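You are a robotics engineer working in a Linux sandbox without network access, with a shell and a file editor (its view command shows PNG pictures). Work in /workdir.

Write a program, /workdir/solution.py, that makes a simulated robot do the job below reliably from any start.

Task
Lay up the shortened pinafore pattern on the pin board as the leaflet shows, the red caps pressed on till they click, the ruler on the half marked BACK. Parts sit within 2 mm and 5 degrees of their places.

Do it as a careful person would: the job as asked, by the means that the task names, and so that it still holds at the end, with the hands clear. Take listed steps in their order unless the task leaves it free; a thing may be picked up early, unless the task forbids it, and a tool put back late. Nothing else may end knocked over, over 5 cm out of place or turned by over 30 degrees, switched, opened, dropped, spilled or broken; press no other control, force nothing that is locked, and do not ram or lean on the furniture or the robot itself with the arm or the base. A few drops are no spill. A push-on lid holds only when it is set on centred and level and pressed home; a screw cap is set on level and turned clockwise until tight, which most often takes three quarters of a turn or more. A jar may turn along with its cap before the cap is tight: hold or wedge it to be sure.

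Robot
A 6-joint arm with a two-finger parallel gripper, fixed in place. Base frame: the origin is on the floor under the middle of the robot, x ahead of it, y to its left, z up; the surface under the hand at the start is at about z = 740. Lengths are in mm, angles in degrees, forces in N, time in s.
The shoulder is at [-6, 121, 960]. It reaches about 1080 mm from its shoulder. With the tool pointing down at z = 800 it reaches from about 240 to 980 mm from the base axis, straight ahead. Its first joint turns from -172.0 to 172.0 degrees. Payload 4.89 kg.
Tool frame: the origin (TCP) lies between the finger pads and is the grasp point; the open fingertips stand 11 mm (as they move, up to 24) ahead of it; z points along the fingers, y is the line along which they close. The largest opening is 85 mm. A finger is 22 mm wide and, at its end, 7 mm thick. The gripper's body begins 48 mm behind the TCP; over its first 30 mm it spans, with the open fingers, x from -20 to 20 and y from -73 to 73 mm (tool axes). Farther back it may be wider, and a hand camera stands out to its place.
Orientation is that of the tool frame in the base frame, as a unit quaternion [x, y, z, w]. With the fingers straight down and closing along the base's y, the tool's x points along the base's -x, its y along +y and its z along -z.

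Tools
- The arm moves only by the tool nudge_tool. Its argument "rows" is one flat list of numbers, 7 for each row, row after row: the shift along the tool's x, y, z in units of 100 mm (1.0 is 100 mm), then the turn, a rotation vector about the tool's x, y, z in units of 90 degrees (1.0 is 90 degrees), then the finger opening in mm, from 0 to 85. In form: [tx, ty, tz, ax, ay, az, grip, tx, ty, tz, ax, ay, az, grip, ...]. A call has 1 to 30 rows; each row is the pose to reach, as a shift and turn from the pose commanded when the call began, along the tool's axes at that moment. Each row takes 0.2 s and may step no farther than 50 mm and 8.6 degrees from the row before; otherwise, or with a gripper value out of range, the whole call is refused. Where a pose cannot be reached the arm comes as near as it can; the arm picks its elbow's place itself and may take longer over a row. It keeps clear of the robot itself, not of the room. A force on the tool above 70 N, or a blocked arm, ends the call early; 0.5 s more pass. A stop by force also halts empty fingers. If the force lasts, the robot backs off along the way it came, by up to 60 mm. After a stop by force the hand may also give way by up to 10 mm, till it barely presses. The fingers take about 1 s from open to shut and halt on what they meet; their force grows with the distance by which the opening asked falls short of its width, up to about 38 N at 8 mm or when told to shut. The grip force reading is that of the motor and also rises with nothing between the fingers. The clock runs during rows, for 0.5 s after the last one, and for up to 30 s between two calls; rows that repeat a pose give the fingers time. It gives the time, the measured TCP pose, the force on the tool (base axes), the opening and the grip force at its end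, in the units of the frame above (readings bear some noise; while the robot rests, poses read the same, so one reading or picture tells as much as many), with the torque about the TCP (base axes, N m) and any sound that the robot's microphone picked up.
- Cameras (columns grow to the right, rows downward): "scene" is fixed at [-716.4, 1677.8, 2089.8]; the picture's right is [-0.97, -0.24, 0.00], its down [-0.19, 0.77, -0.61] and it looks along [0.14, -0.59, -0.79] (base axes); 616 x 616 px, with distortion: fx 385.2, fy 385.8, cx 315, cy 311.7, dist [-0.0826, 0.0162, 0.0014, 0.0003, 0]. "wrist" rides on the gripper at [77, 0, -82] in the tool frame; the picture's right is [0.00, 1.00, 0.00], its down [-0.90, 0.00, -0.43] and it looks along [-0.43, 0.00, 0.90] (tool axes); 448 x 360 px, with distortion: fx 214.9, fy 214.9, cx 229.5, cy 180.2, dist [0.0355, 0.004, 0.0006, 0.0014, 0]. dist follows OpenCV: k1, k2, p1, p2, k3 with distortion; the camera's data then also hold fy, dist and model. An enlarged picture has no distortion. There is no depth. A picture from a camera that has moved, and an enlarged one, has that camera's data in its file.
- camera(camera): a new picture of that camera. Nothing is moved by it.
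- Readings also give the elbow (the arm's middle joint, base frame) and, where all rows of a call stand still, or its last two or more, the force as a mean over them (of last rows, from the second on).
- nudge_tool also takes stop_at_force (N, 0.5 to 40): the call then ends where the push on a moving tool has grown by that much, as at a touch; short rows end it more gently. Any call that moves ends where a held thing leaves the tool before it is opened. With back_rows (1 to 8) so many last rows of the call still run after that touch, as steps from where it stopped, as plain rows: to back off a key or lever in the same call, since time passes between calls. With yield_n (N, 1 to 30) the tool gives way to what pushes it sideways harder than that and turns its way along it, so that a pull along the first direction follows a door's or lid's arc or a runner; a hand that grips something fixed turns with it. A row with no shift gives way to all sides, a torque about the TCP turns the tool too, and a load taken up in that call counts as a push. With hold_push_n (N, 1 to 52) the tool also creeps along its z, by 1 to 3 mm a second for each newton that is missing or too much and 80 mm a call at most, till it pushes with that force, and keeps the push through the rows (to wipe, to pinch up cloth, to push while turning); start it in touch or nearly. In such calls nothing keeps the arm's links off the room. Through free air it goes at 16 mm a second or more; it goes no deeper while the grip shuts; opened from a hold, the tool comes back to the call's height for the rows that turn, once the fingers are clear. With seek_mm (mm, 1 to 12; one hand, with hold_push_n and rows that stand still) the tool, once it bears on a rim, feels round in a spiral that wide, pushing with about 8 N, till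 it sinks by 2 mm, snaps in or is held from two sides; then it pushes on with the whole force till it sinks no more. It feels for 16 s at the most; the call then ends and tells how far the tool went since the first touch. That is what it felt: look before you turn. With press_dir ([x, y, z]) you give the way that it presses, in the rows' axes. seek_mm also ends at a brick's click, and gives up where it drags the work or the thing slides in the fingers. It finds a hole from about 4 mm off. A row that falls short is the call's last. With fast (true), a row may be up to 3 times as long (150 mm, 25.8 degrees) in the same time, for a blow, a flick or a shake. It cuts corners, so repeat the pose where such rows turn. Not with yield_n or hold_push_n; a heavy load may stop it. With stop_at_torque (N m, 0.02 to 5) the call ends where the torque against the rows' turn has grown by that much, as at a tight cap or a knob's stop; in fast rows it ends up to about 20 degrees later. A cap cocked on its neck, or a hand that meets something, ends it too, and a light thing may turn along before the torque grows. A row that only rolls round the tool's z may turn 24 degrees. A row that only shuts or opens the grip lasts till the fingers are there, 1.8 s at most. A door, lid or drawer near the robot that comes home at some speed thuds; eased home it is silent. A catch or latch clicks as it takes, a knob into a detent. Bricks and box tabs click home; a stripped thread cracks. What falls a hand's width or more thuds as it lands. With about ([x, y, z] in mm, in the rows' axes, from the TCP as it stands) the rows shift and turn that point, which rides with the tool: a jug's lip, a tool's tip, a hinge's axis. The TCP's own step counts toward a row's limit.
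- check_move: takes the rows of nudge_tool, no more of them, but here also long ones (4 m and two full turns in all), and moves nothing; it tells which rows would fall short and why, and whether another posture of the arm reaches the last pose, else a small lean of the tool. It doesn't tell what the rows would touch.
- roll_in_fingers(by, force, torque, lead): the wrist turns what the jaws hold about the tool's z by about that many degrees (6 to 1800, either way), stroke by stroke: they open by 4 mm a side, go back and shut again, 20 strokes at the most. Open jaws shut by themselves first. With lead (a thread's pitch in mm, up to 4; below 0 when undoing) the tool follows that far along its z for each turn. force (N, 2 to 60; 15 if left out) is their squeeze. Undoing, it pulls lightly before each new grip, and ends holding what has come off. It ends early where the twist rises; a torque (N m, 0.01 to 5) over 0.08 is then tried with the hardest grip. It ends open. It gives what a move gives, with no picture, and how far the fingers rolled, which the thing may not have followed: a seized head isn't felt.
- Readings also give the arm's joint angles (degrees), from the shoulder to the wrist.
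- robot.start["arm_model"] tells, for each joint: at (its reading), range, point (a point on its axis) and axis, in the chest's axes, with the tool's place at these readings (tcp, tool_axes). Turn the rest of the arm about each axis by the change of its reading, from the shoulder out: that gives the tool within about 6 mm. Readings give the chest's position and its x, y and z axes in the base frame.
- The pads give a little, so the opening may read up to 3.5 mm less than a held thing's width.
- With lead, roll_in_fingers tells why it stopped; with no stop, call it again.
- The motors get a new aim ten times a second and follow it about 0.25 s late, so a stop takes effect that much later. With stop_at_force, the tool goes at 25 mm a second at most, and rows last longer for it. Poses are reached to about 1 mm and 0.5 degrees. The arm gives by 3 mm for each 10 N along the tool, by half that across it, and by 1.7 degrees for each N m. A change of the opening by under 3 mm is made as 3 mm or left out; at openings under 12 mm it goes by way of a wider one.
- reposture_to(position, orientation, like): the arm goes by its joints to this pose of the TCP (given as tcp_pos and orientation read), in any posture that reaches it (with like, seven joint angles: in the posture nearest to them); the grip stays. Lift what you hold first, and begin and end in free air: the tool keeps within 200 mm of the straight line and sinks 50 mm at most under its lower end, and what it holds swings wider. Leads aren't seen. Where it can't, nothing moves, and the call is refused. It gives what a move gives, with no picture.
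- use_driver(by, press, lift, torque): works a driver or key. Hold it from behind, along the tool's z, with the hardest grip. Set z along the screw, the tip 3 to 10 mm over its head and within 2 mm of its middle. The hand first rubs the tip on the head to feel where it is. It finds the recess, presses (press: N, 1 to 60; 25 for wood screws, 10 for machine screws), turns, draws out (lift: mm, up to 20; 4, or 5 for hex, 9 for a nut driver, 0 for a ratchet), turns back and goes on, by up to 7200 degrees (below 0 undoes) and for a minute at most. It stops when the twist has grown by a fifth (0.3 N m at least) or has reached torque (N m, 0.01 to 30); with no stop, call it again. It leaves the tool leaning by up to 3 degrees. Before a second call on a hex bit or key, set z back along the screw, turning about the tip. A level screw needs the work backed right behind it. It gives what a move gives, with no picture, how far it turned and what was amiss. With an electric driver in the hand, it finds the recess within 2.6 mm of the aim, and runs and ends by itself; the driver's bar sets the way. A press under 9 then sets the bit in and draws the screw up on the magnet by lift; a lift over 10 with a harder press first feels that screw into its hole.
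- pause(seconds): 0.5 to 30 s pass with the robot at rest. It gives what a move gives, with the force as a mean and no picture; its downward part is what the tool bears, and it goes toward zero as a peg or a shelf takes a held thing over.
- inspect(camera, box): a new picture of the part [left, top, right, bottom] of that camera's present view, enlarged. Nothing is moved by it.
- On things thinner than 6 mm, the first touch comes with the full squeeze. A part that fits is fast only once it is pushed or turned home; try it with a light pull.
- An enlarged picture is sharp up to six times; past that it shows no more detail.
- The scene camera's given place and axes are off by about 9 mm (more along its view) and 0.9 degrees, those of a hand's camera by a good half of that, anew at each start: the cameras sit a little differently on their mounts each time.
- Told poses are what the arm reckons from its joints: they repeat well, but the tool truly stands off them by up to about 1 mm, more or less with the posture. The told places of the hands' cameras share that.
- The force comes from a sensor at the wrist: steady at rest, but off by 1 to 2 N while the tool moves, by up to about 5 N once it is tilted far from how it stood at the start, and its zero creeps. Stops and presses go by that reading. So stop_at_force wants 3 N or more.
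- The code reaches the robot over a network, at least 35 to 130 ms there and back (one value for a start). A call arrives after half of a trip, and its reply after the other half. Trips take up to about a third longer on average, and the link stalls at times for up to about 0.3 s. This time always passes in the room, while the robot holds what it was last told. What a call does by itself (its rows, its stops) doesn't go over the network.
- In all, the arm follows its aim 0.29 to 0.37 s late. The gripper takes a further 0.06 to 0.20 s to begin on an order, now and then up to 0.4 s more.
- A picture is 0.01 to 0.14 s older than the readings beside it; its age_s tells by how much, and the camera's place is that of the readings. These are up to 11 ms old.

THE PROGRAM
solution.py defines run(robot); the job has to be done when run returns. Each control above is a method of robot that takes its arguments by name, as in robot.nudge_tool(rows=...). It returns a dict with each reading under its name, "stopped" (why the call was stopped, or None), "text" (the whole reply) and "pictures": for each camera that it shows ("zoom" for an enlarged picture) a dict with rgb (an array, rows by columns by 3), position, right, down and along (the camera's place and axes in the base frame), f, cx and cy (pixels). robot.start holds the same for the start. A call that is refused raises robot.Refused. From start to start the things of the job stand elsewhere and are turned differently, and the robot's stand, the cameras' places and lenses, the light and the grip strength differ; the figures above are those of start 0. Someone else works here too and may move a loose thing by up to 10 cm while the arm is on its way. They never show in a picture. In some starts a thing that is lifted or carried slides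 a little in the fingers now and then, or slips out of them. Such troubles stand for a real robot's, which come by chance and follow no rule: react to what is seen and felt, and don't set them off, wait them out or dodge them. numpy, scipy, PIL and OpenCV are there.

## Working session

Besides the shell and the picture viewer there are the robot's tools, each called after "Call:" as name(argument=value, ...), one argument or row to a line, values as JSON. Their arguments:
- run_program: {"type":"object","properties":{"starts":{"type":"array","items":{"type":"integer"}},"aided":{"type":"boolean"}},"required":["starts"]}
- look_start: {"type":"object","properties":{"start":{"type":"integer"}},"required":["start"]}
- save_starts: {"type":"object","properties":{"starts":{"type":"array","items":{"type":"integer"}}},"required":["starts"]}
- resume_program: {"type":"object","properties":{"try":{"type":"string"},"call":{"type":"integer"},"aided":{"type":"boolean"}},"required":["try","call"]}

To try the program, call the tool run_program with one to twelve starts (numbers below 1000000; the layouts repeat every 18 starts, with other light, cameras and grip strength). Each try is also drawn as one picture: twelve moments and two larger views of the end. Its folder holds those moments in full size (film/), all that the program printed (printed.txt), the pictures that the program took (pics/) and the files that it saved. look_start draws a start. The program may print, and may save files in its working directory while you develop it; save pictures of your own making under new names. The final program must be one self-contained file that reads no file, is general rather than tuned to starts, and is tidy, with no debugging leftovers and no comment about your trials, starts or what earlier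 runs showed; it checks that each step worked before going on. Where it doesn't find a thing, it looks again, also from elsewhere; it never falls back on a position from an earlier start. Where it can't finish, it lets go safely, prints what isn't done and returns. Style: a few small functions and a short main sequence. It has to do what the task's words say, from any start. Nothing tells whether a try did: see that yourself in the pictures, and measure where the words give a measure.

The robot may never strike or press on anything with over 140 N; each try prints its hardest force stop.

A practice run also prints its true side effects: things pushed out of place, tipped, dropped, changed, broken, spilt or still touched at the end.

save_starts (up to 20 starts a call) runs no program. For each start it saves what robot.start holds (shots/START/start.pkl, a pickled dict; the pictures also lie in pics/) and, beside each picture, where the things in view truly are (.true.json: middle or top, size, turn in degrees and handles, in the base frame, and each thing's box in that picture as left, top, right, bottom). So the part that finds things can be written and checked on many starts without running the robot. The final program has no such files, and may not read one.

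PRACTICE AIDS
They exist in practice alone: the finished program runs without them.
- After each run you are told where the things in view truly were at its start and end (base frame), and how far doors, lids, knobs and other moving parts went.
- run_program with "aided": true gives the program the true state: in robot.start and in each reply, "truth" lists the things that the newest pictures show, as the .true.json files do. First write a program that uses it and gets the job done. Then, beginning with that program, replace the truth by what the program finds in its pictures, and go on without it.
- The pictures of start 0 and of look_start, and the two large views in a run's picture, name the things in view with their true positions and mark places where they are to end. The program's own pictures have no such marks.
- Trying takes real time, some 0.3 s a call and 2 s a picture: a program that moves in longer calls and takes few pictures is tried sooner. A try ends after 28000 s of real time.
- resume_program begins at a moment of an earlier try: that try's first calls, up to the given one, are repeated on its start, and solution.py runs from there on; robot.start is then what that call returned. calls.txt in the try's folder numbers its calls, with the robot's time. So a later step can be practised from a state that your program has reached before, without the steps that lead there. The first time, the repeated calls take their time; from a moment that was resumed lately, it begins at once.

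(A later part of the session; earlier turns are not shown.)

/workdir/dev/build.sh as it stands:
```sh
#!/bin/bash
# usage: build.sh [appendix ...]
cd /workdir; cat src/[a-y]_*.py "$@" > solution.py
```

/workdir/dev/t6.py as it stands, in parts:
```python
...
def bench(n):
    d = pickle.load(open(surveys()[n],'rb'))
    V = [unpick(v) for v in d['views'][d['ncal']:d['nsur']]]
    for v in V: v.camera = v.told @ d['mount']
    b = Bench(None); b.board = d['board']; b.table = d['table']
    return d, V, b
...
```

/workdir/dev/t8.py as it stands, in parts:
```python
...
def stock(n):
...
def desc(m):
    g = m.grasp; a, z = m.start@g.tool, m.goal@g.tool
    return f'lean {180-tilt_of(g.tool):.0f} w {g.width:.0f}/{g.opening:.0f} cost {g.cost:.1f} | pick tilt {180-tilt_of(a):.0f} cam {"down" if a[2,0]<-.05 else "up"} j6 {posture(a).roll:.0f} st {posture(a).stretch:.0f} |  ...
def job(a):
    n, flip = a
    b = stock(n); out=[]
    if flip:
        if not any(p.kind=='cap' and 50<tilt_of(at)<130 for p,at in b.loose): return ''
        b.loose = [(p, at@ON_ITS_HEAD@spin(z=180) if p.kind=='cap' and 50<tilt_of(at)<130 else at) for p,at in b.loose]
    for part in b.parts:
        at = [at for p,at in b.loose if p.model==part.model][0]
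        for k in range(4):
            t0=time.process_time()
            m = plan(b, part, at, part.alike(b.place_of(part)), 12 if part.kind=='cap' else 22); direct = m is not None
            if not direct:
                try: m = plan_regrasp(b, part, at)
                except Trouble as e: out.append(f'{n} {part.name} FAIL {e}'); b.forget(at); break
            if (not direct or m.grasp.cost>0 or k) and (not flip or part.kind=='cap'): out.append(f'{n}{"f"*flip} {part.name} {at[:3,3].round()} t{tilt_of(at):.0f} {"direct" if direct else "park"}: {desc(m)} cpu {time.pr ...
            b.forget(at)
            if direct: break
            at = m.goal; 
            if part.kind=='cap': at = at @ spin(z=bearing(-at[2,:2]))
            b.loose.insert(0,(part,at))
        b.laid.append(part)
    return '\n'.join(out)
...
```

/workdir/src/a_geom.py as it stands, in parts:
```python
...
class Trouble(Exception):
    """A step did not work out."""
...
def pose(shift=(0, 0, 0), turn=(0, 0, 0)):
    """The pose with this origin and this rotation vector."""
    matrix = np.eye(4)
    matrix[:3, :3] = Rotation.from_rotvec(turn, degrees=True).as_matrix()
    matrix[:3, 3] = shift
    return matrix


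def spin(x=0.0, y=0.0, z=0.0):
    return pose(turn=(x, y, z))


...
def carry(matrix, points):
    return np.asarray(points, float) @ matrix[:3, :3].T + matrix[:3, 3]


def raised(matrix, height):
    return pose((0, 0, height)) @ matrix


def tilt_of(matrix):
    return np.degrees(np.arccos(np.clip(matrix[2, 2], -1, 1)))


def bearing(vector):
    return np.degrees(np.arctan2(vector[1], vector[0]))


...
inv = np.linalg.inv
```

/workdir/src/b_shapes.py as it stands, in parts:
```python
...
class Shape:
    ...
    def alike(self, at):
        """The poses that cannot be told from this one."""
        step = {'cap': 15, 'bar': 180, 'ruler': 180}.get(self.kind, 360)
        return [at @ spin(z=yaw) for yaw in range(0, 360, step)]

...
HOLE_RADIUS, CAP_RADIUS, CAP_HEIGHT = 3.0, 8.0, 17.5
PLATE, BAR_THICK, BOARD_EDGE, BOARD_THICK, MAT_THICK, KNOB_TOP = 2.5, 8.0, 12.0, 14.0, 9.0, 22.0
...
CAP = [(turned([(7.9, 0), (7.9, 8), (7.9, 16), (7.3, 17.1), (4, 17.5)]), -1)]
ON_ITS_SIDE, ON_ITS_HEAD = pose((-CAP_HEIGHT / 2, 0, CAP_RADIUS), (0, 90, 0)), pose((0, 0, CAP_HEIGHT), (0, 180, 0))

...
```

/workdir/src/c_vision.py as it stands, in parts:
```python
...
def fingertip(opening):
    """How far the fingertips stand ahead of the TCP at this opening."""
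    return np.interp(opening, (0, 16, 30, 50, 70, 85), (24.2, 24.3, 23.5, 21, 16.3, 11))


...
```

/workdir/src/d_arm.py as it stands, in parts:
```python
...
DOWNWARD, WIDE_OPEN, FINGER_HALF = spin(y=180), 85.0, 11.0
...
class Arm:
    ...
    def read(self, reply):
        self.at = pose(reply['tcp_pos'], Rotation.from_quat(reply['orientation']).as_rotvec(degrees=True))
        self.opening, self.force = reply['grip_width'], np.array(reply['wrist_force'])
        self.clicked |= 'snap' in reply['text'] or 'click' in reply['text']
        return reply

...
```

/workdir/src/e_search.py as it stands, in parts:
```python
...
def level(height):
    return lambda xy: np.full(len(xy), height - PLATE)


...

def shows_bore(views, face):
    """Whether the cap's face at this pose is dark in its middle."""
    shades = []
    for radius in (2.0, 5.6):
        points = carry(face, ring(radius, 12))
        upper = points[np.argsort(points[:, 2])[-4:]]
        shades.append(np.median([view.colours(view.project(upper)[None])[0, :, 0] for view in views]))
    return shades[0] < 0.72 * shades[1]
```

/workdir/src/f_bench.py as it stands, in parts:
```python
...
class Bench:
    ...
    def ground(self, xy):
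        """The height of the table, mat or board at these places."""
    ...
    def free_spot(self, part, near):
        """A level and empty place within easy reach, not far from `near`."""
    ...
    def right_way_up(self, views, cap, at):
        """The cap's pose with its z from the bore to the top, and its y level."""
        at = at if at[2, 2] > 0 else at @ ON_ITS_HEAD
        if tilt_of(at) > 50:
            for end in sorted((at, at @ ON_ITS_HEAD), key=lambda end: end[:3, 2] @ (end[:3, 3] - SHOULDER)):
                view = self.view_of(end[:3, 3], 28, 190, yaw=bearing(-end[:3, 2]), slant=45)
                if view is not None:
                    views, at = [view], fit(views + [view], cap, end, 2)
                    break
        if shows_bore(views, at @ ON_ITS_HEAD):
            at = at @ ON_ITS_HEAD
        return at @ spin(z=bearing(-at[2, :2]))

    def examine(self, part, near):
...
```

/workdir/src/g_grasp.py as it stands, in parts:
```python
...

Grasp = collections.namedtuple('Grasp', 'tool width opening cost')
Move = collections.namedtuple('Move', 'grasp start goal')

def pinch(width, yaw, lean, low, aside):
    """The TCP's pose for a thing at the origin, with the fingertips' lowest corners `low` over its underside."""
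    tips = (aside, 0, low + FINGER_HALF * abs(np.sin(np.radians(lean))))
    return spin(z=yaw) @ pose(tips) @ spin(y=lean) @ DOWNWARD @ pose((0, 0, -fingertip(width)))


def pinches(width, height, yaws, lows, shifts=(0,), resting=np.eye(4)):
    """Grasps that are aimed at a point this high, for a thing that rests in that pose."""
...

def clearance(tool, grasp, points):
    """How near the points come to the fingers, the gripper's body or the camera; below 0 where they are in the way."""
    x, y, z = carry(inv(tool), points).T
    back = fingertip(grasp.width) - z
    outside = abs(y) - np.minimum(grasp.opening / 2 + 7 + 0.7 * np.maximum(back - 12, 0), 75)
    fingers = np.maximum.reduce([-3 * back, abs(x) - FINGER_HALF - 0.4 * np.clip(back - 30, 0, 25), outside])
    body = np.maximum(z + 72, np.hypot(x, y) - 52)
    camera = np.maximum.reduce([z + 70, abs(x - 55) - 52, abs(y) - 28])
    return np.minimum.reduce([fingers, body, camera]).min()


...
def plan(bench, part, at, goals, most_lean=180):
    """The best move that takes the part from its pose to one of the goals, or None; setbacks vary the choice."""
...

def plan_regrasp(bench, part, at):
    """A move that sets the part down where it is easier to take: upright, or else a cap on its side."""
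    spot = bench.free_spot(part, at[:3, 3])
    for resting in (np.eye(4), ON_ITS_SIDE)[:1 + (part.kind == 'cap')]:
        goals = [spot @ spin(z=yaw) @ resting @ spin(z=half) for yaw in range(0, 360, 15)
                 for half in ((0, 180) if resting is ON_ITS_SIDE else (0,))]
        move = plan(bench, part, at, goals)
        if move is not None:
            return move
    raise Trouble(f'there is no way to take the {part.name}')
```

```bash
cd /workdir && python3 - <<'E'
import re
s = open('src/g_grasp.py').read()
a = s.index('def pinch(width'); b = s.index('def clearance(')
s = s[:a] + '''def pinches(width, touch, yaws, lows, shifts=(0,), resting=np.eye(4)):
    """Grasps of a thing in that resting pose whose pads reach well over the line between the `touch` points.

    `lows` are heights of the fingertips' lowest corners over the ground, `shifts` move the fingers along it.
    """
    touch, reach = carry(resting, np.linspace(*touch, 9)), fingertip(width)
    for yaw, lean, low, shift in itertools.product(yaws, LEANS, lows, shifts):
        tips = low + FINGER_HALF * abs(np.sin(np.radians(lean)))
        aside = (tips - touch[:, 2].mean()) * np.tan(np.radians(lean)) + shift
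        tool = spin(z=yaw) @ pose((aside, 0, tips)) @ spin(y=lean) @ DOWNWARD @ pose((0, 0, -reach))
        x, _, z = carry(inv(tool), touch).T
        bite = np.minimum(FINGER_HALF - abs(x), reach - z).max()
        for play in (6, 3) * (bite > LEAST_BITE):
            cost = abs(lean) / 8 + max(0, 10 - bite) / 2 + abs(shift) / 3 + (6 - play) / 2 + (low - lows[0]) / 4
            yield Grasp(inv(resting) @ tool, width, width + 2 * play, cost)


def resting_cap(tilt):
    """The pose of a cap that touches the ground, tilted that far, with its middle over the origin."""
    at = spin(y=tilt) @ pose((0, 0, -CAP_HEIGHT / 2))
    return raised(at, -carry(at, CAP[0][0])[:, 2].min())


def grasps(part):
    if part.kind == 'bar':
        return [*pinches(18, ((0, -8, BAR_THICK), (0, 8, BAR_THICK)), (90,), (1.6, 3.2), (0, 8, -8)),
                *pinches(56, ((-8, 0, BAR_THICK), (8, 0, BAR_THICK)), (0,), (1.6, 3.2), (0, 5, -5))]
    if part.kind == 'cap':
        axis, shifts = ((0, 0, 1), (0, 0, CAP_HEIGHT - 1.5)), (0, 3, -3, 6, -6)
        return [*pinches(2 * CAP_RADIUS, axis, (0,), (2.5, 6, 10.5), shifts),
                *pinches(2 * CAP_RADIUS, axis, (0,), (1.6, 3.2, 10.5), shifts, resting_cap(180)),
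                *pinches(2 * CAP_RADIUS, axis, (0, 180), (1.6, 3.2), shifts, resting_cap(90)),
                *pinches(CAP_HEIGHT, axis, (90, 270), (1.6, 3.2), shifts, resting_cap(90))]
    yaws = bearing(part.holes[1] - part.holes[0]) + np.arange(0, 360, 15)
    return list(pinches(15, [(0, 0, KNOB_TOP - 3)] * 2, yaws, (6, 10)))


''' + s[b:]
s = s.replace('''Grasp = collections''', '''LEANS, LEAST_BITE = (0, 10, -10, 20, -20, 25, -25, 30, -30, 35, -35, 40, -40, 45, 50), 4.4

Grasp = collections''', 1)
a = s.index('def plan_regrasp')
s = s[:a] + '''def plan_regrasp(bench, part, at):
    """A move that sets the part down where it is easier to take.

    A cap is stood upright, or else laid on its side; to turn it in a firm grasp, it may be let go a little aslant.
    """
    spot = bench.free_spot(part, at[:3, 3])
    ends = [part.alike(resting_cap(tilt))[::12] for tilt in (0, 16, 90, 106)] if part.kind == 'cap' else [[np.eye(4)]]
    for restings in ends:
        move = plan(bench, part, at, [spot @ spin(z=yaw) @ end for yaw in range(0, 360, 15) for end in restings])
        if move is not None:
            return move
    raise Trouble(f'there is no way to take the {part.name}')


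'''
open('src/g_grasp.py','w').write(s)
s = open('src/b_shapes.py').read()
s = s.replace("ON_ITS_SIDE, ON_ITS_HEAD = pose((-CAP_HEIGHT / 2, 0, CAP_RADIUS), (0, 90, 0)), pose((0, 0, CAP_HEIGHT), (0, 180, 0))", "ON_ITS_HEAD = pose((0, 0, CAP_HEIGHT), (0, 180, 0))")
open('src/b_shapes.py','w').write(s)
s = open('src/f_bench.py').read()
s = s.replace('''        return at @ spin(z=bearing(-at[2, :2]))
''', '''        return squared(at)
''').replace('''"""The cap's pose with its z from the bore to the top, and its y level."""''', '''"""The cap's pose with its z from the bore to the top."""''')
open('src/f_bench.py','w').write(s)
s = open('src/e_search.py').read()
s = s.replace('''def shows_bore(''', '''def squared(at):
    """A cap's pose with its y level, and its axis upright or level if it is nearly so."""
    error = (tilt_of(at) + 45) % 90 - 45
    middle = at @ pose((0, 0, CAP_HEIGHT / 2), (0, 0, bearing(-at[2, :2])))
    return middle @ spin(y=-error * (abs(error) < 9)) @ pose((0, 0, -CAP_HEIGHT / 2))


def shows_bore(''')
open('src/e_search.py','w').write(s)
s = open('dev/t8.py').read()
s = s.replace("    b = stock(n); out=[]\n", "    b = stock(n); out=[]; b.loose = [(p, squared(at) if p.kind=='cap' else at) for p,at in b.loose]\n")
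s = s.replace("if part.kind=='cap': at = at @ spin(z=bearing(-at[2,:2]))\n            b.loose.insert", "if part.kind=='cap':\n                t = 90*round(tilt_of(at)/90); c = carry(at, [(0,0,CAP_HEIGHT/2)])[0]; at = squared(at) if abs(t-tilt_of(at))<9 else pose((*c[:2], b.ground(c[None,:2])[0]), (0,0,bearing(at[:3,2]))) @ resting_cap(t)\n            b.loose.insert")
s = s.replace("at {z[:2,3].round()}'", "at {z[:2,3].round()} gt {tilt_of(m.goal):.0f}'")
s = s.replace("m.grasp.cost>0 or k", "m.grasp.cost>2 or k")
open('dev/t8.py','w').write(s)
E
sed -i 's/for play in (6, 3) \* (bite > LEAST_BITE):/for play in (6, 3) if bite > LEAST_BITE else ():/' src/g_grasp.py
time python3 dev/t8.py 2>&1 | cut -c1-230
```

```text
0 back joining bar [384.   5. 740.] t0 direct: lean 10 w 18/30 cost 3.6 | pick tilt 10 cam up j6 -56 st 242 | put tilt 10 cam up j6 -79 st 499 at [631. 159.] gt 0 cpu 0.1
1 front side strip [762. 688. 751.] t1 direct: lean 20 w 15/27 cost 2.6 | pick tilt 20 cam down j6 -40 st 802 | put tilt 20 cam down j6 65 st 617 at [682. 416.] gt 0 cpu 0.1
1 back joining bar [611. 721. 747.] t15 direct: lean 10 w 56/68 cost 3.6 | pick tilt 10 cam up j6 -1 st 809 | put tilt 10 cam down j6 -80 st 556 at [677. 287.] gt 0 cpu 0.1
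1 front bodice cap [515.  12. 741.] t0 direct: lean 0 w 16/28 cost 2.0 | pick tilt 0 cam up j6 -16 st 335 | put tilt 0 cam up j6 2 st 608 at [693. 329.] gt 0 cpu 0.4
1 back bodice cap [ 621. -107.  748.] t90 park: lean 90 w 16/28 cost 5.0 | pick tilt 0 cam up j6 66 st 457 | put tilt 0 cam up j6 -1 st 449 at [620. -22.] gt 90 cpu 2.9
1 back bodice cap [623. -23. 758.] t90 park: lean 60 w 16/28 cost 6.5 | pick tilt 30 cam down j6 -1 st 319 | put tilt 44 cam up j6 57 st 459 at [615.  53.] gt 16 cpu 2.0
1 back bodice cap [615.  70. 750.] t0 direct: lean 0 w 16/28 cost 0.0 | pick tilt 0 cam up j6 -7 st 447 | put tilt 0 cam up j6 -2 st 593 at [696. 290.] gt 0 cpu 0.1
2 front side strip [855. 568. 751.] t0 direct: lean 20 w 15/27 cost 2.6 | pick tilt 20 cam up j6 130 st 805 | put tilt 20 cam up j6 -39 st 682 at [754. 161.] gt 0 cpu 0.1
2 back skirt cap [782. 654. 750.] t0 park: lean 20 w 16/28 cost 3.3 | pick tilt 20 cam down j6 7 st 783 | put tilt 20 cam down j6 29 st 422 at [518. 381.] gt 0 cpu 0.7
2 back skirt cap [525. 381. 741.] t0 direct: lean 0 w 16/28 cost 0.0 | pick tilt 0 cam up j6 -4 st 488 | put tilt 0 cam up j6 2 st 675 at [789. 277.] gt 0 cpu 0.2
3 front side strip [823. 590. 751.] t0 direct: lean 20 w 15/27 cost 2.6 | pick tilt 20 cam down j6 32 st 792 | put tilt 20 cam down j6 -90 st 568 at [686. 308.] gt 0 cpu 0.2
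4 front side strip [726. 806. 749.] t1 park: lean 35 w 15/27 cost 5.3 | pick tilt 36 cam down j6 -7 st 804 | put tilt 35 cam down j6 7 st 355 at [367. 494.] gt 0 cpu 0.9
4 front side strip [374. 500. 740.] t0 direct: lean 0 w 15/27 cost 0.0 | pick tilt 0 cam up j6 7 st 478 | put tilt 0 cam up j6 -36 st 664 at [636. 514.] gt 0 cpu 0.1
4 back bodice cap [447. 136. 748.] t90 park: lean 40 w 16/28 cost 10.0 | pick tilt 50 cam up j6 1 st 536 | put tilt 40 cam down j6 1 st 265 at [547. 140.] gt 0 cpu 1.2
4 back bodice cap [564. 140. 749.] t0 direct: lean 0 w 16/28 cost 0.0 | pick tilt 0 cam up j6 1 st 410 | put tilt 0 cam up j6 -7 st 597 at [645. 391.] gt 0 cpu 0.1
5 front side strip [849. 686. 750.] t1 park: lean 35 w 15/27 cost 5.3 | pick tilt 35 cam down j6 -11 st 806 | put tilt 35 cam down j6 -5 st 351 at [467. 423.] gt 0 cpu 0.6
5 front side strip [474. 429. 740.] t0 direct: lean 0 w 15/27 cost 0.0 | pick tilt 0 cam up j6 115 st 484 | put tilt 0 cam up j6 -47 st 684 at [735. 413.] gt 0 cpu 0.1
5 back joining bar [570. 718. 746.] t36 park: lean 35 w 56/68 cost 7.2 | pick tilt 1 cam up j6 -37 st 781 | put tilt 35 cam down j6 -13 st 347 at [466. 421.] gt 0 cpu 0.2
5 back joining bar [474. 429. 740.] t0 direct: lean 0 w 56/68 cost 1.8 | pick tilt 0 cam up j6 -12 st 483 | put tilt 0 cam up j6 -77 st 619 at [727. 290.] gt 0 cpu 0.0
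5 front skirt cap [ 629. -112.  748.] t90 park: lean 70 w 16/28 cost 5.2 | pick tilt 20 cam down j6 75 st 456 | put tilt 54 cam up j6 42 st 554 at [664. -38.] gt 16 cpu 2.4
5 front skirt cap [664. -21. 749.] t0 direct: lean 0 w 16/28 cost 0.0 | pick tilt 0 cam up j6 0 st 493 | put tilt 0 cam up j6 1 st 622 at [709. 330.] gt 0 cpu 0.1
5 back bodice cap [ 673. -116.  748.] t90 park: lean 65 w 16/28 cost 5.9 | pick tilt 25 cam down j6 86 st 516 | put tilt 49 cam up j6 -7 st 728 at [681. -21.] gt 16 cpu 2.5
5 back bodice cap [664. -21. 749.] t0 direct: lean 0 w 16/28 cost 0.0 | pick tilt 0 cam up j6 0 st 493 | put tilt 0 cam up j6 -3 st 638 at [745. 290.] gt 0 cpu 0.1
5 back skirt cap [714. 724. 740.] t0 park: lean 20 w 16/28 cost 3.5 | pick tilt 20 cam down j6 -47 st 800 | put tilt 20 cam down j6 37 st 426 at [470. 429.] gt 0 cpu 1.4
5 back skirt cap [474. 429. 740.] t0 direct: lean 0 w 16/28 cost 0.0 | pick tilt 0 cam up j6 3 st 484 | put tilt 0 cam up j6 -2 st 605 at [709. 290.] gt 0 cpu 0.2
7 front bodice cap [516. 604. 741.] t0 direct: lean 0 w 16/28 cost 4.2 | pick tilt 0 cam up j6 -2 st 647 | put tilt 0 cam up j6 2 st 610 at [695. 331.] gt 0 cpu 0.5
7 back skirt cap [658. 713. 749.] t90 park: lean 100 w 16/28 cost 4.6 | pick tilt 10 cam down j6 -51 st 797 | put tilt 10 cam down j6 41 st 448 at [424. 460.] gt 90 cpu 2.6
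7 back skirt cap [416. 460. 749.] t90 park: lean 30 w 16/28 cost 7.4 | pick tilt 60 cam up j6 15 st 685 | put tilt 30 cam down j6 36 st 323 at [410. 370.] gt 0 cpu 1.2
7 back skirt cap [425. 370. 741.] t0 direct: lean 0 w 16/28 cost 0.0 | pick tilt 0 cam up j6 0 st 405 | put tilt 0 cam up j6 -1 st 558 at [659. 291.] gt 0 cpu 0.1
8 front joining bar [383. -38. 739.] t0 direct: lean 10 w 18/30 cost 3.6 | pick tilt 10 cam up j6 -25 st 255 | put tilt 10 cam up j6 17 st 591 at [630. 331.] gt 0 cpu 0.1
8 front skirt cap [455. -46. 748.] t90 park: lean 90 w 16/28 cost 3.8 | pick tilt 0 cam up j6 -23 st 282 | put tilt 0 cam up j6 -3 st 384 at [558. -19.] gt 90 cpu 4.3
8 front skirt cap [555. -18. 756.] t90 park: lean 30 w 16/28 cost 7.4 | pick tilt 60 cam up j6 -1 st 668 | put tilt 30 cam down j6 -18 st 330 at [619. -20.] gt 0 cpu 1.8
8 front skirt cap [633. -20. 748.] t0 direct: lean 0 w 16/28 cost 0.0 | pick tilt 0 cam up j6 -1 st 461 | put tilt 0 cam up j6 4 st 533 at [608. 331.] gt 0 cpu 0.2
9 back bodice cap [ 586. -141.  740.] t0 direct: lean 0 w 16/28 cost 4.2 | pick tilt 0 cam up j6 1 st 431 | put tilt 0 cam up j6 -6 st 573 at [695. 240.] gt 0 cpu 0.4
10 front side strip [667. 720. 750.] t7 direct: lean 20 w 15/27 cost 2.6 | pick tilt 13 cam down j6 -51 st 793 | put tilt 20 cam down j6 18 st 524 at [630. 413.] gt 0 cpu 0.3
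10 front skirt cap [465. -55. 741.] t0 direct: lean 0 w 16/28 cost 4.2 | pick tilt 0 cam up j6 3 st 292 | put tilt 0 cam up j6 4 st 535 at [608. 330.] gt 0 cpu 0.8
11 front side strip [784. 779. 750.] t1 park: lean 40 w 15/27 cost 6.1 | pick tilt 40 cam down j6 -13 st 811 | put tilt 40 cam down j6 7 st 345 at [367. 492.] gt 0 cpu 0.7
11 front side strip [375. 499. 741.] t0 direct: lean 0 w 15/27 cost 0.0 | pick tilt 0 cam up j6 52 st 477 | put tilt 0 cam up j6 -36 st 664 at [636. 513.] gt 0 cpu 0.2
12 back skirt cap [655. 820. 740.] t0 park: lean 30 w 16/28 cost 6.0 | pick tilt 30 cam down j6 -42 st 807 | put tilt 30 cam down j6 51 st 422 at [368. 500.] gt 0 cpu 2.2
12 back skirt cap [374. 500. 740.] t0 direct: lean 0 w 16/28 cost 0.0 | pick tilt 0 cam up j6 -0 st 477 | put tilt 0 cam up j6 -6 st 566 at [609. 389.] gt 0 cpu 0.2
13 back joining bar [471. 630. 748.] t20 direct: lean 0 w 18/30 cost 3.0 | pick tilt 20 cam up j6 -70 st 599 | put tilt 0 cam up j6 10 st 508 at [628. 240.] gt 0 cpu 0.1
13 front bodice cap [320.  27. 741.] t0 park: lean 20 w 16/28 cost 3.3 | pick tilt 20 cam up j6 -17 st 240 | put tilt 20 cam up j6 -19 st 496 at [572. -70.] gt 0 cpu 0.7
13 front bodice cap [565. -70. 750.] t0 direct: lean 0 w 16/28 cost 0.0 | pick tilt 0 cam up j6 7 st 396 | put tilt 0 cam up j6 -1 st 542 at [646. 280.] gt 0 cpu 0.1
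14 front skirt cap [549. 719. 748.] t90 park: lean 90 w 16/28 cost 2.8 | pick tilt 0 cam up j6 -40 st 771 | put tilt 0 cam up j6 0 st 480 at [371. 505.] gt 90 cpu 2.5
14 front skirt cap [362. 496. 748.] t90 park: lean 30 w 16/28 cost 7.4 | pick tilt 60 cam up j6 0 st 754 | put tilt 30 cam down j6 46 st 332 at [350. 413.] gt 0 cpu 1.1
14 front skirt cap [365. 413. 740.] t0 direct: lean 0 w 16/28 cost 0.0 | pick tilt 0 cam up j6 -7 st 398 | put tilt 0 cam up j6 7 st 523 at [596. 333.] gt 0 cpu 0.1
15 front side strip [747. 680. 751.] t0 direct: lean 20 w 15/27 cost 2.6 | pick tilt 20 cam down j6 16 st 782 | put tilt 20 cam down j6 -47 st 527 at [633. 409.] gt 0 cpu 0.2
15 front bodice cap [357.  23. 740.] t0 park: lean 20 w 16/28 cost 3.3 | pick tilt 20 cam up j6 -16 st 278 | put tilt 20 cam up j6 -11 st 491 at [572.  10.] gt 0 cpu 1.0
15 front bodice cap [564.  10. 749.] t0 direct: lean 0 w 16/28 cost 0.0 | pick tilt 0 cam up j6 1 st 390 | put tilt 0 cam up j6 3 st 565 at [645. 331.] gt 0 cpu 0.1
16 front skirt cap [447.  45. 760.] t180 park: lean 125 w 16/28 cost 7.2 | pick tilt 55 cam up j6 -5 st 535 | put tilt 35 cam down j6 -8 st 255 at [550.  79.] gt 90 cpu 5.1
16 front skirt cap [555.  79. 757.] t90 park: lean 30 w 16/28 cost 7.4 | pick tilt 60 cam up j6 -2 st 676 | put tilt 30 cam down j6 5 st 296 at [549. 169.] gt 0 cpu 1.0
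16 front skirt cap [564. 169. 749.] t0 direct: lean 0 w 16/28 cost 0.0 | pick tilt 0 cam up j6 4 st 418 | put tilt 0 cam up j6 -3 st 591 at [609. 430.] gt 0 cpu 0.1
16 back skirt cap [637. 819. 740.] t0 park: lean 25 w 16/28 cost 5.8 | pick tilt 25 cam down j6 -37 st 805 | put tilt 25 cam down j6 -0 st 377 at [371. 496.] gt 0 cpu 1.1
16 back skirt cap [374. 499. 740.] t0 direct: lean 0 w 16/28 cost 0.0 | pick tilt 0 cam up j6 -0 st 476 | put tilt 0 cam up j6 -6 st 567 at [609. 390.] gt 0 cpu 0.1
17 front side strip [738. 704. 750.] t1 direct: lean 20 w 15/27 cost 2.6 | pick tilt 21 cam down j6 -30 st 788 | put tilt 20 cam down j6 -43 st 553 at [632. 458.] gt 0 cpu 0.2
1f front bodice cap [515.  12. 741.] t0 direct: lean 0 w 16/28 cost 2.0 | pick tilt 0 cam up j6 -16 st 335 | put tilt 0 cam up j6 2 st 608 at [693. 329.] gt 0 cpu 0.5
1f back bodice cap [621. -89. 748.] t90 park: lean 60 w 16/28 cost 6.5 | pick tilt 30 cam up j6 51 st 500 | put tilt 44 cam down j6 94 st 463 at [615.  -4.] gt 16 cpu 2.6
1f back bodice cap [615. -20. 750.] t0 direct: lean 0 w 16/28 cost 0.0 | pick tilt 0 cam up j6 -1 st 442 | put tilt 0 cam up j6 -2 st 593 at [696. 290.] gt 0 cpu 0.1
4f back bodice cap [465. 136. 748.] t90 park: lean 90 w 16/28 cost 1.8 | pick tilt 0 cam up j6 2 st 301 | put tilt 0 cam up j6 1 st 410 at [564. 140.] gt 90 cpu 3.0
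4f back bodice cap [573. 140. 757.] t90 park: lean 60 w 16/28 cost 6.5 | pick tilt 30 cam down j6 1 st 288 | put tilt 44 cam up j6 66 st 465 at [634. 124.] gt 16 cpu 2.5
4f back bodice cap [634. 140. 749.] t0 direct: lean 0 w 16/28 cost 0.0 | pick tilt 0 cam up j6 1 st 479 | put tilt 0 cam up j6 -7 st 597 at [645. 391.] gt 0 cpu 0.1
5f front skirt cap [629. -95. 748.] t90 park: lean 60 w 16/28 cost 6.5 | pick tilt 30 cam up j6 52 st 506 | put tilt 44 cam down j6 94 st 511 at [664.  -5.] gt 16 cpu 2.7
5f front skirt cap [664. -21. 749.] t0 direct: lean 0 w 16/28 cost 0.0 | pick tilt 0 cam up j6 0 st 493 | put tilt 0 cam up j6 1 st 622 at [709. 330.] gt 0 cpu 0.1
5f back bodice cap [676. -98. 748.] t90 park: lean 60 w 16/28 cost 6.5 | pick tilt 30 cam up j6 61 st 532 | put tilt 44 cam down j6 94 st 511 at [664.  -5.] gt 16 cpu 2.6
5f back bodice cap [664. -21. 749.] t0 direct: lean 0 w 16/28 cost 0.0 | pick tilt 0 cam up j6 0 st 493 | put tilt 0 cam up j6 -3 st 638 at [745. 290.] gt 0 cpu 0.1
5f back skirt cap [714. 724. 740.] t0 park: lean 20 w 16/28 cost 3.5 | pick tilt 20 cam down j6 -47 st 800 | put tilt 20 cam down j6 37 st 426 at [470. 429.] gt 0 cpu 1.2
5f back skirt cap [474. 429. 740.] t0 direct: lean 0 w 16/28 cost 0.0 | pick tilt 0 cam up j6 3 st 484 | put tilt 0 cam up j6 -2 st 605 at [709. 290.] gt 0 cpu 0.1
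7f front bodice cap [516. 604. 741.] t0 direct: lean 0 w 16/28 cost 4.2 | pick tilt 0 cam up j6 -2 st 647 | put tilt 0 cam up j6 2 st 610 at [695. 331.] gt 0 cpu 0.6
7f back skirt cap [657. 731. 749.] t90 park: lean 80 w 16/28 cost 4.6 | pick tilt 10 cam down j6 -51 st 797 | put tilt 10 cam down j6 41 st 448 at [424. 460.] gt 90 cpu 2.8
7f back skirt cap [433. 460. 749.] t90 park: lean 40 w 16/28 cost 10.0 | pick tilt 50 cam up j6 -138 st 398 | put tilt 40 cam down j6 36 st 314 at [407. 370.] gt 0 cpu 1.2
7f back skirt cap [425. 370. 741.] t0 direct: lean 0 w 16/28 cost 0.0 | pick tilt 0 cam up j6 0 st 405 | put tilt 0 cam up j6 -1 st 558 at [659. 291.] gt 0 cpu 0.1
8f front skirt cap [473. -47. 748.] t90 park: lean 90 w 16/28 cost 3.8 | pick tilt 0 cam up j6 -23 st 282 | put tilt 0 cam up j6 -3 st 384 at [558. -19.] gt 90 cpu 3.0
8f front skirt cap [572. -23. 756.] t90 park: lean 60 w 16/28 cost 6.5 | pick tilt 30 cam down j6 -3 st 265 | put tilt 44 cam up j6 51 st 495 at [633.  -7.] gt 16 cpu 2.0
8f front skirt cap [633.  10. 748.] t0 direct: lean 0 w 16/28 cost 0.0 | pick tilt 0 cam up j6 2 st 461 | put tilt 0 cam up j6 4 st 533 at [608. 331.] gt 0 cpu 0.1
14f front skirt cap [550. 736. 748.] t90 park: lean 90 w 16/28 cost 2.8 | pick tilt 0 cam up j6 -40 st 771 | put tilt 0 cam up j6 0 st 480 at [371. 505.] gt 90 cpu 2.7
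14f front skirt cap [375. 509. 748.] t90 park: lean 60 w 16/28 cost 6.5 | pick tilt 30 cam down j6 0 st 357 | put tilt 44 cam up j6 -30 st 579 at [365. 429.] gt 16 cpu 2.4
14f front skirt cap [365. 413. 740.] t0 direct: lean 0 w 16/28 cost 0.0 | pick tilt 0 cam up j6 -7 st 398 | put tilt 0 cam up j6 7 st 523 at [596. 333.] gt 0 cpu 0.1
real	1m1.768s
user	1m51.215s
sys	0m2.611s
```

```bash
cd /workdir && python3 - <<'E'
s = open('src/g_grasp.py').read()
a = s.index('def plan_regrasp')
s = s[:a] + '''def plan_regrasp(bench, part, at):
    """A move that sets the part down where it is easier to take.

    A cap is stood upright, or else laid on its side. So that it can be turned
    in a firm grasp, it is let go a little aslant and tips the rest of the way.
    """
    spot, choices = bench.free_spot(part, at[:3, 3]), [[np.eye(4)]]
    if part.kind == 'cap':
        tilts = ((0,), (16, 0, 90), (106, 90))[round(tilt_of(at) / 90)]
        choices = [[resting_cap(tilt) @ spin(z=half) for half in (0, 180)] for tilt in tilts]
    for ends in choices:
        move = plan(bench, part, at, [spot @ spin(z=yaw) @ end for yaw in range(0, 360, 15) for end in ends])
        if move is not None:
            return move
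    raise Trouble(f'there is no way to take the {part.name}')


'''
open('src/g_grasp.py','w').write(s)
E
time python3 dev/t8.py 2>&1 | grep -E 'FAIL|cap .* t(90|180)' | cut -c1-230; dev/build.sh dev/trace.py; python3 -c "import solution" ; rm -f trace.txt
```

```text
1 back bodice cap [ 621. -107.  748.] t90 park: lean 90 w 16/28 cost 5.0 | pick tilt 0 cam up j6 66 st 457 | put tilt 0 cam up j6 -1 st 449 at [620. -22.] gt 90 cpu 4.1
1 back bodice cap [623. -23. 758.] t90 park: lean 60 w 16/28 cost 6.5 | pick tilt 30 cam down j6 -1 st 319 | put tilt 44 cam up j6 57 st 459 at [615.  53.] gt 16 cpu 1.3
4 back bodice cap [447. 136. 748.] t90 park: lean 60 w 16/28 cost 6.5 | pick tilt 30 cam up j6 1 st 447 | put tilt 44 cam down j6 -117 st 394 at [564. 124.] gt 16 cpu 2.1
5 front skirt cap [ 629. -112.  748.] t90 park: lean 70 w 16/28 cost 5.2 | pick tilt 20 cam down j6 75 st 456 | put tilt 54 cam up j6 42 st 554 at [664. -38.] gt 16 cpu 1.4
5 back bodice cap [ 673. -116.  748.] t90 park: lean 65 w 16/28 cost 5.9 | pick tilt 25 cam down j6 86 st 516 | put tilt 49 cam up j6 -7 st 728 at [681. -21.] gt 16 cpu 1.7
7 back skirt cap [658. 713. 749.] t90 park: lean 100 w 16/28 cost 4.6 | pick tilt 10 cam down j6 -51 st 797 | put tilt 10 cam down j6 41 st 448 at [424. 460.] gt 90 cpu 2.8
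7 back skirt cap [416. 460. 749.] t90 park: lean 60 w 16/28 cost 6.5 | pick tilt 30 cam up j6 28 st 578 | put tilt 44 cam down j6 -79 st 289 at [425. 354.] gt 16 cpu 1.3
8 front skirt cap [455. -46. 748.] t90 park: lean 90 w 16/28 cost 3.8 | pick tilt 0 cam up j6 -23 st 282 | put tilt 0 cam up j6 -3 st 384 at [558. -19.] gt 90 cpu 2.7
8 front skirt cap [555. -18. 756.] t90 park: lean 60 w 16/28 cost 6.5 | pick tilt 30 cam up j6 -2 st 538 | put tilt 44 cam down j6 94 st 481 at [633.  -4.] gt 16 cpu 1.1
14 front skirt cap [549. 719. 748.] t90 park: lean 90 w 16/28 cost 2.8 | pick tilt 0 cam up j6 -40 st 771 | put tilt 0 cam up j6 0 st 480 at [371. 505.] gt 90 cpu 2.1
14 front skirt cap [362. 496. 748.] t90 park: lean 60 w 16/28 cost 6.5 | pick tilt 30 cam up j6 0 st 624 | put tilt 44 cam down j6 -68 st 264 at [365. 396.] gt 16 cpu 1.5
16 front skirt cap [447.  45. 760.] t180 park: lean 140 w 16/28 cost 6.9 | pick tilt 40 cam up j6 -7 st 471 | put tilt 34 cam down j6 -8 st 257 at [550.  79.] gt 106 cpu 2.8
16 front skirt cap [555.  79. 757.] t90 park: lean 60 w 16/28 cost 6.5 | pick tilt 30 cam up j6 -4 st 546 | put tilt 44 cam down j6 -113 st 390 at [564. 153.] gt 16 cpu 1.1
1f back bodice cap [621. -89. 748.] t90 park: lean 60 w 16/28 cost 6.5 | pick tilt 30 cam up j6 51 st 500 | put tilt 44 cam down j6 94 st 463 at [615.  -4.] gt 16 cpu 1.4
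4f back bodice cap [465. 136. 748.] t90 park: lean 90 w 16/28 cost 1.8 | pick tilt 0 cam up j6 2 st 301 | put tilt 0 cam up j6 1 st 410 at [564. 140.] gt 90 cpu 3.0
4f back bodice cap [573. 140. 757.] t90 park: lean 60 w 16/28 cost 6.5 | pick tilt 30 cam down j6 1 st 288 | put tilt 44 cam up j6 66 st 465 at [634. 124.] gt 16 cpu 1.2
5f front skirt cap [629. -95. 748.] t90 park: lean 60 w 16/28 cost 6.5 | pick tilt 30 cam up j6 52 st 506 | put tilt 44 cam down j6 94 st 511 at [664.  -5.] gt 16 cpu 1.4
5f back bodice cap [676. -98. 748.] t90 park: lean 60 w 16/28 cost 6.5 | pick tilt 30 cam up j6 61 st 532 | put tilt 44 cam down j6 94 st 511 at [664.  -5.] gt 16 cpu 1.3
7f back skirt cap [657. 731. 749.] t90 park: lean 80 w 16/28 cost 4.6 | pick tilt 10 cam down j6 -51 st 797 | put tilt 10 cam down j6 41 st 448 at [424. 460.] gt 90 cpu 2.6
7f back skirt cap [433. 460. 749.] t90 park: lean 60 w 16/28 cost 6.5 | pick tilt 30 cam down j6 44 st 405 | put tilt 44 cam up j6 -36 st 569 at [425. 386.] gt 16 cpu 1.6
8f front skirt cap [473. -47. 748.] t90 park: lean 90 w 16/28 cost 3.8 | pick tilt 0 cam up j6 -23 st 282 | put tilt 0 cam up j6 -3 st 384 at [558. -19.] gt 90 cpu 2.7
8f front skirt cap [572. -23. 756.] t90 park: lean 60 w 16/28 cost 6.5 | pick tilt 30 cam down j6 -3 st 265 | put tilt 44 cam up j6 51 st 495 at [633.  -7.] gt 16 cpu 1.2
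14f front skirt cap [550. 736. 748.] t90 park: lean 90 w 16/28 cost 2.8 | pick tilt 0 cam up j6 -40 st 771 | put tilt 0 cam up j6 0 st 480 at [371. 505.] gt 90 cpu 2.1
14f front skirt cap [375. 509. 748.] t90 park: lean 60 w 16/28 cost 6.5 | pick tilt 30 cam down j6 0 st 357 | put tilt 44 cam up j6 -30 st 579 at [365. 429.] gt 16 cpu 1.0
real	0m51.520s
user	1m33.678s
sys	0m1.907s
```

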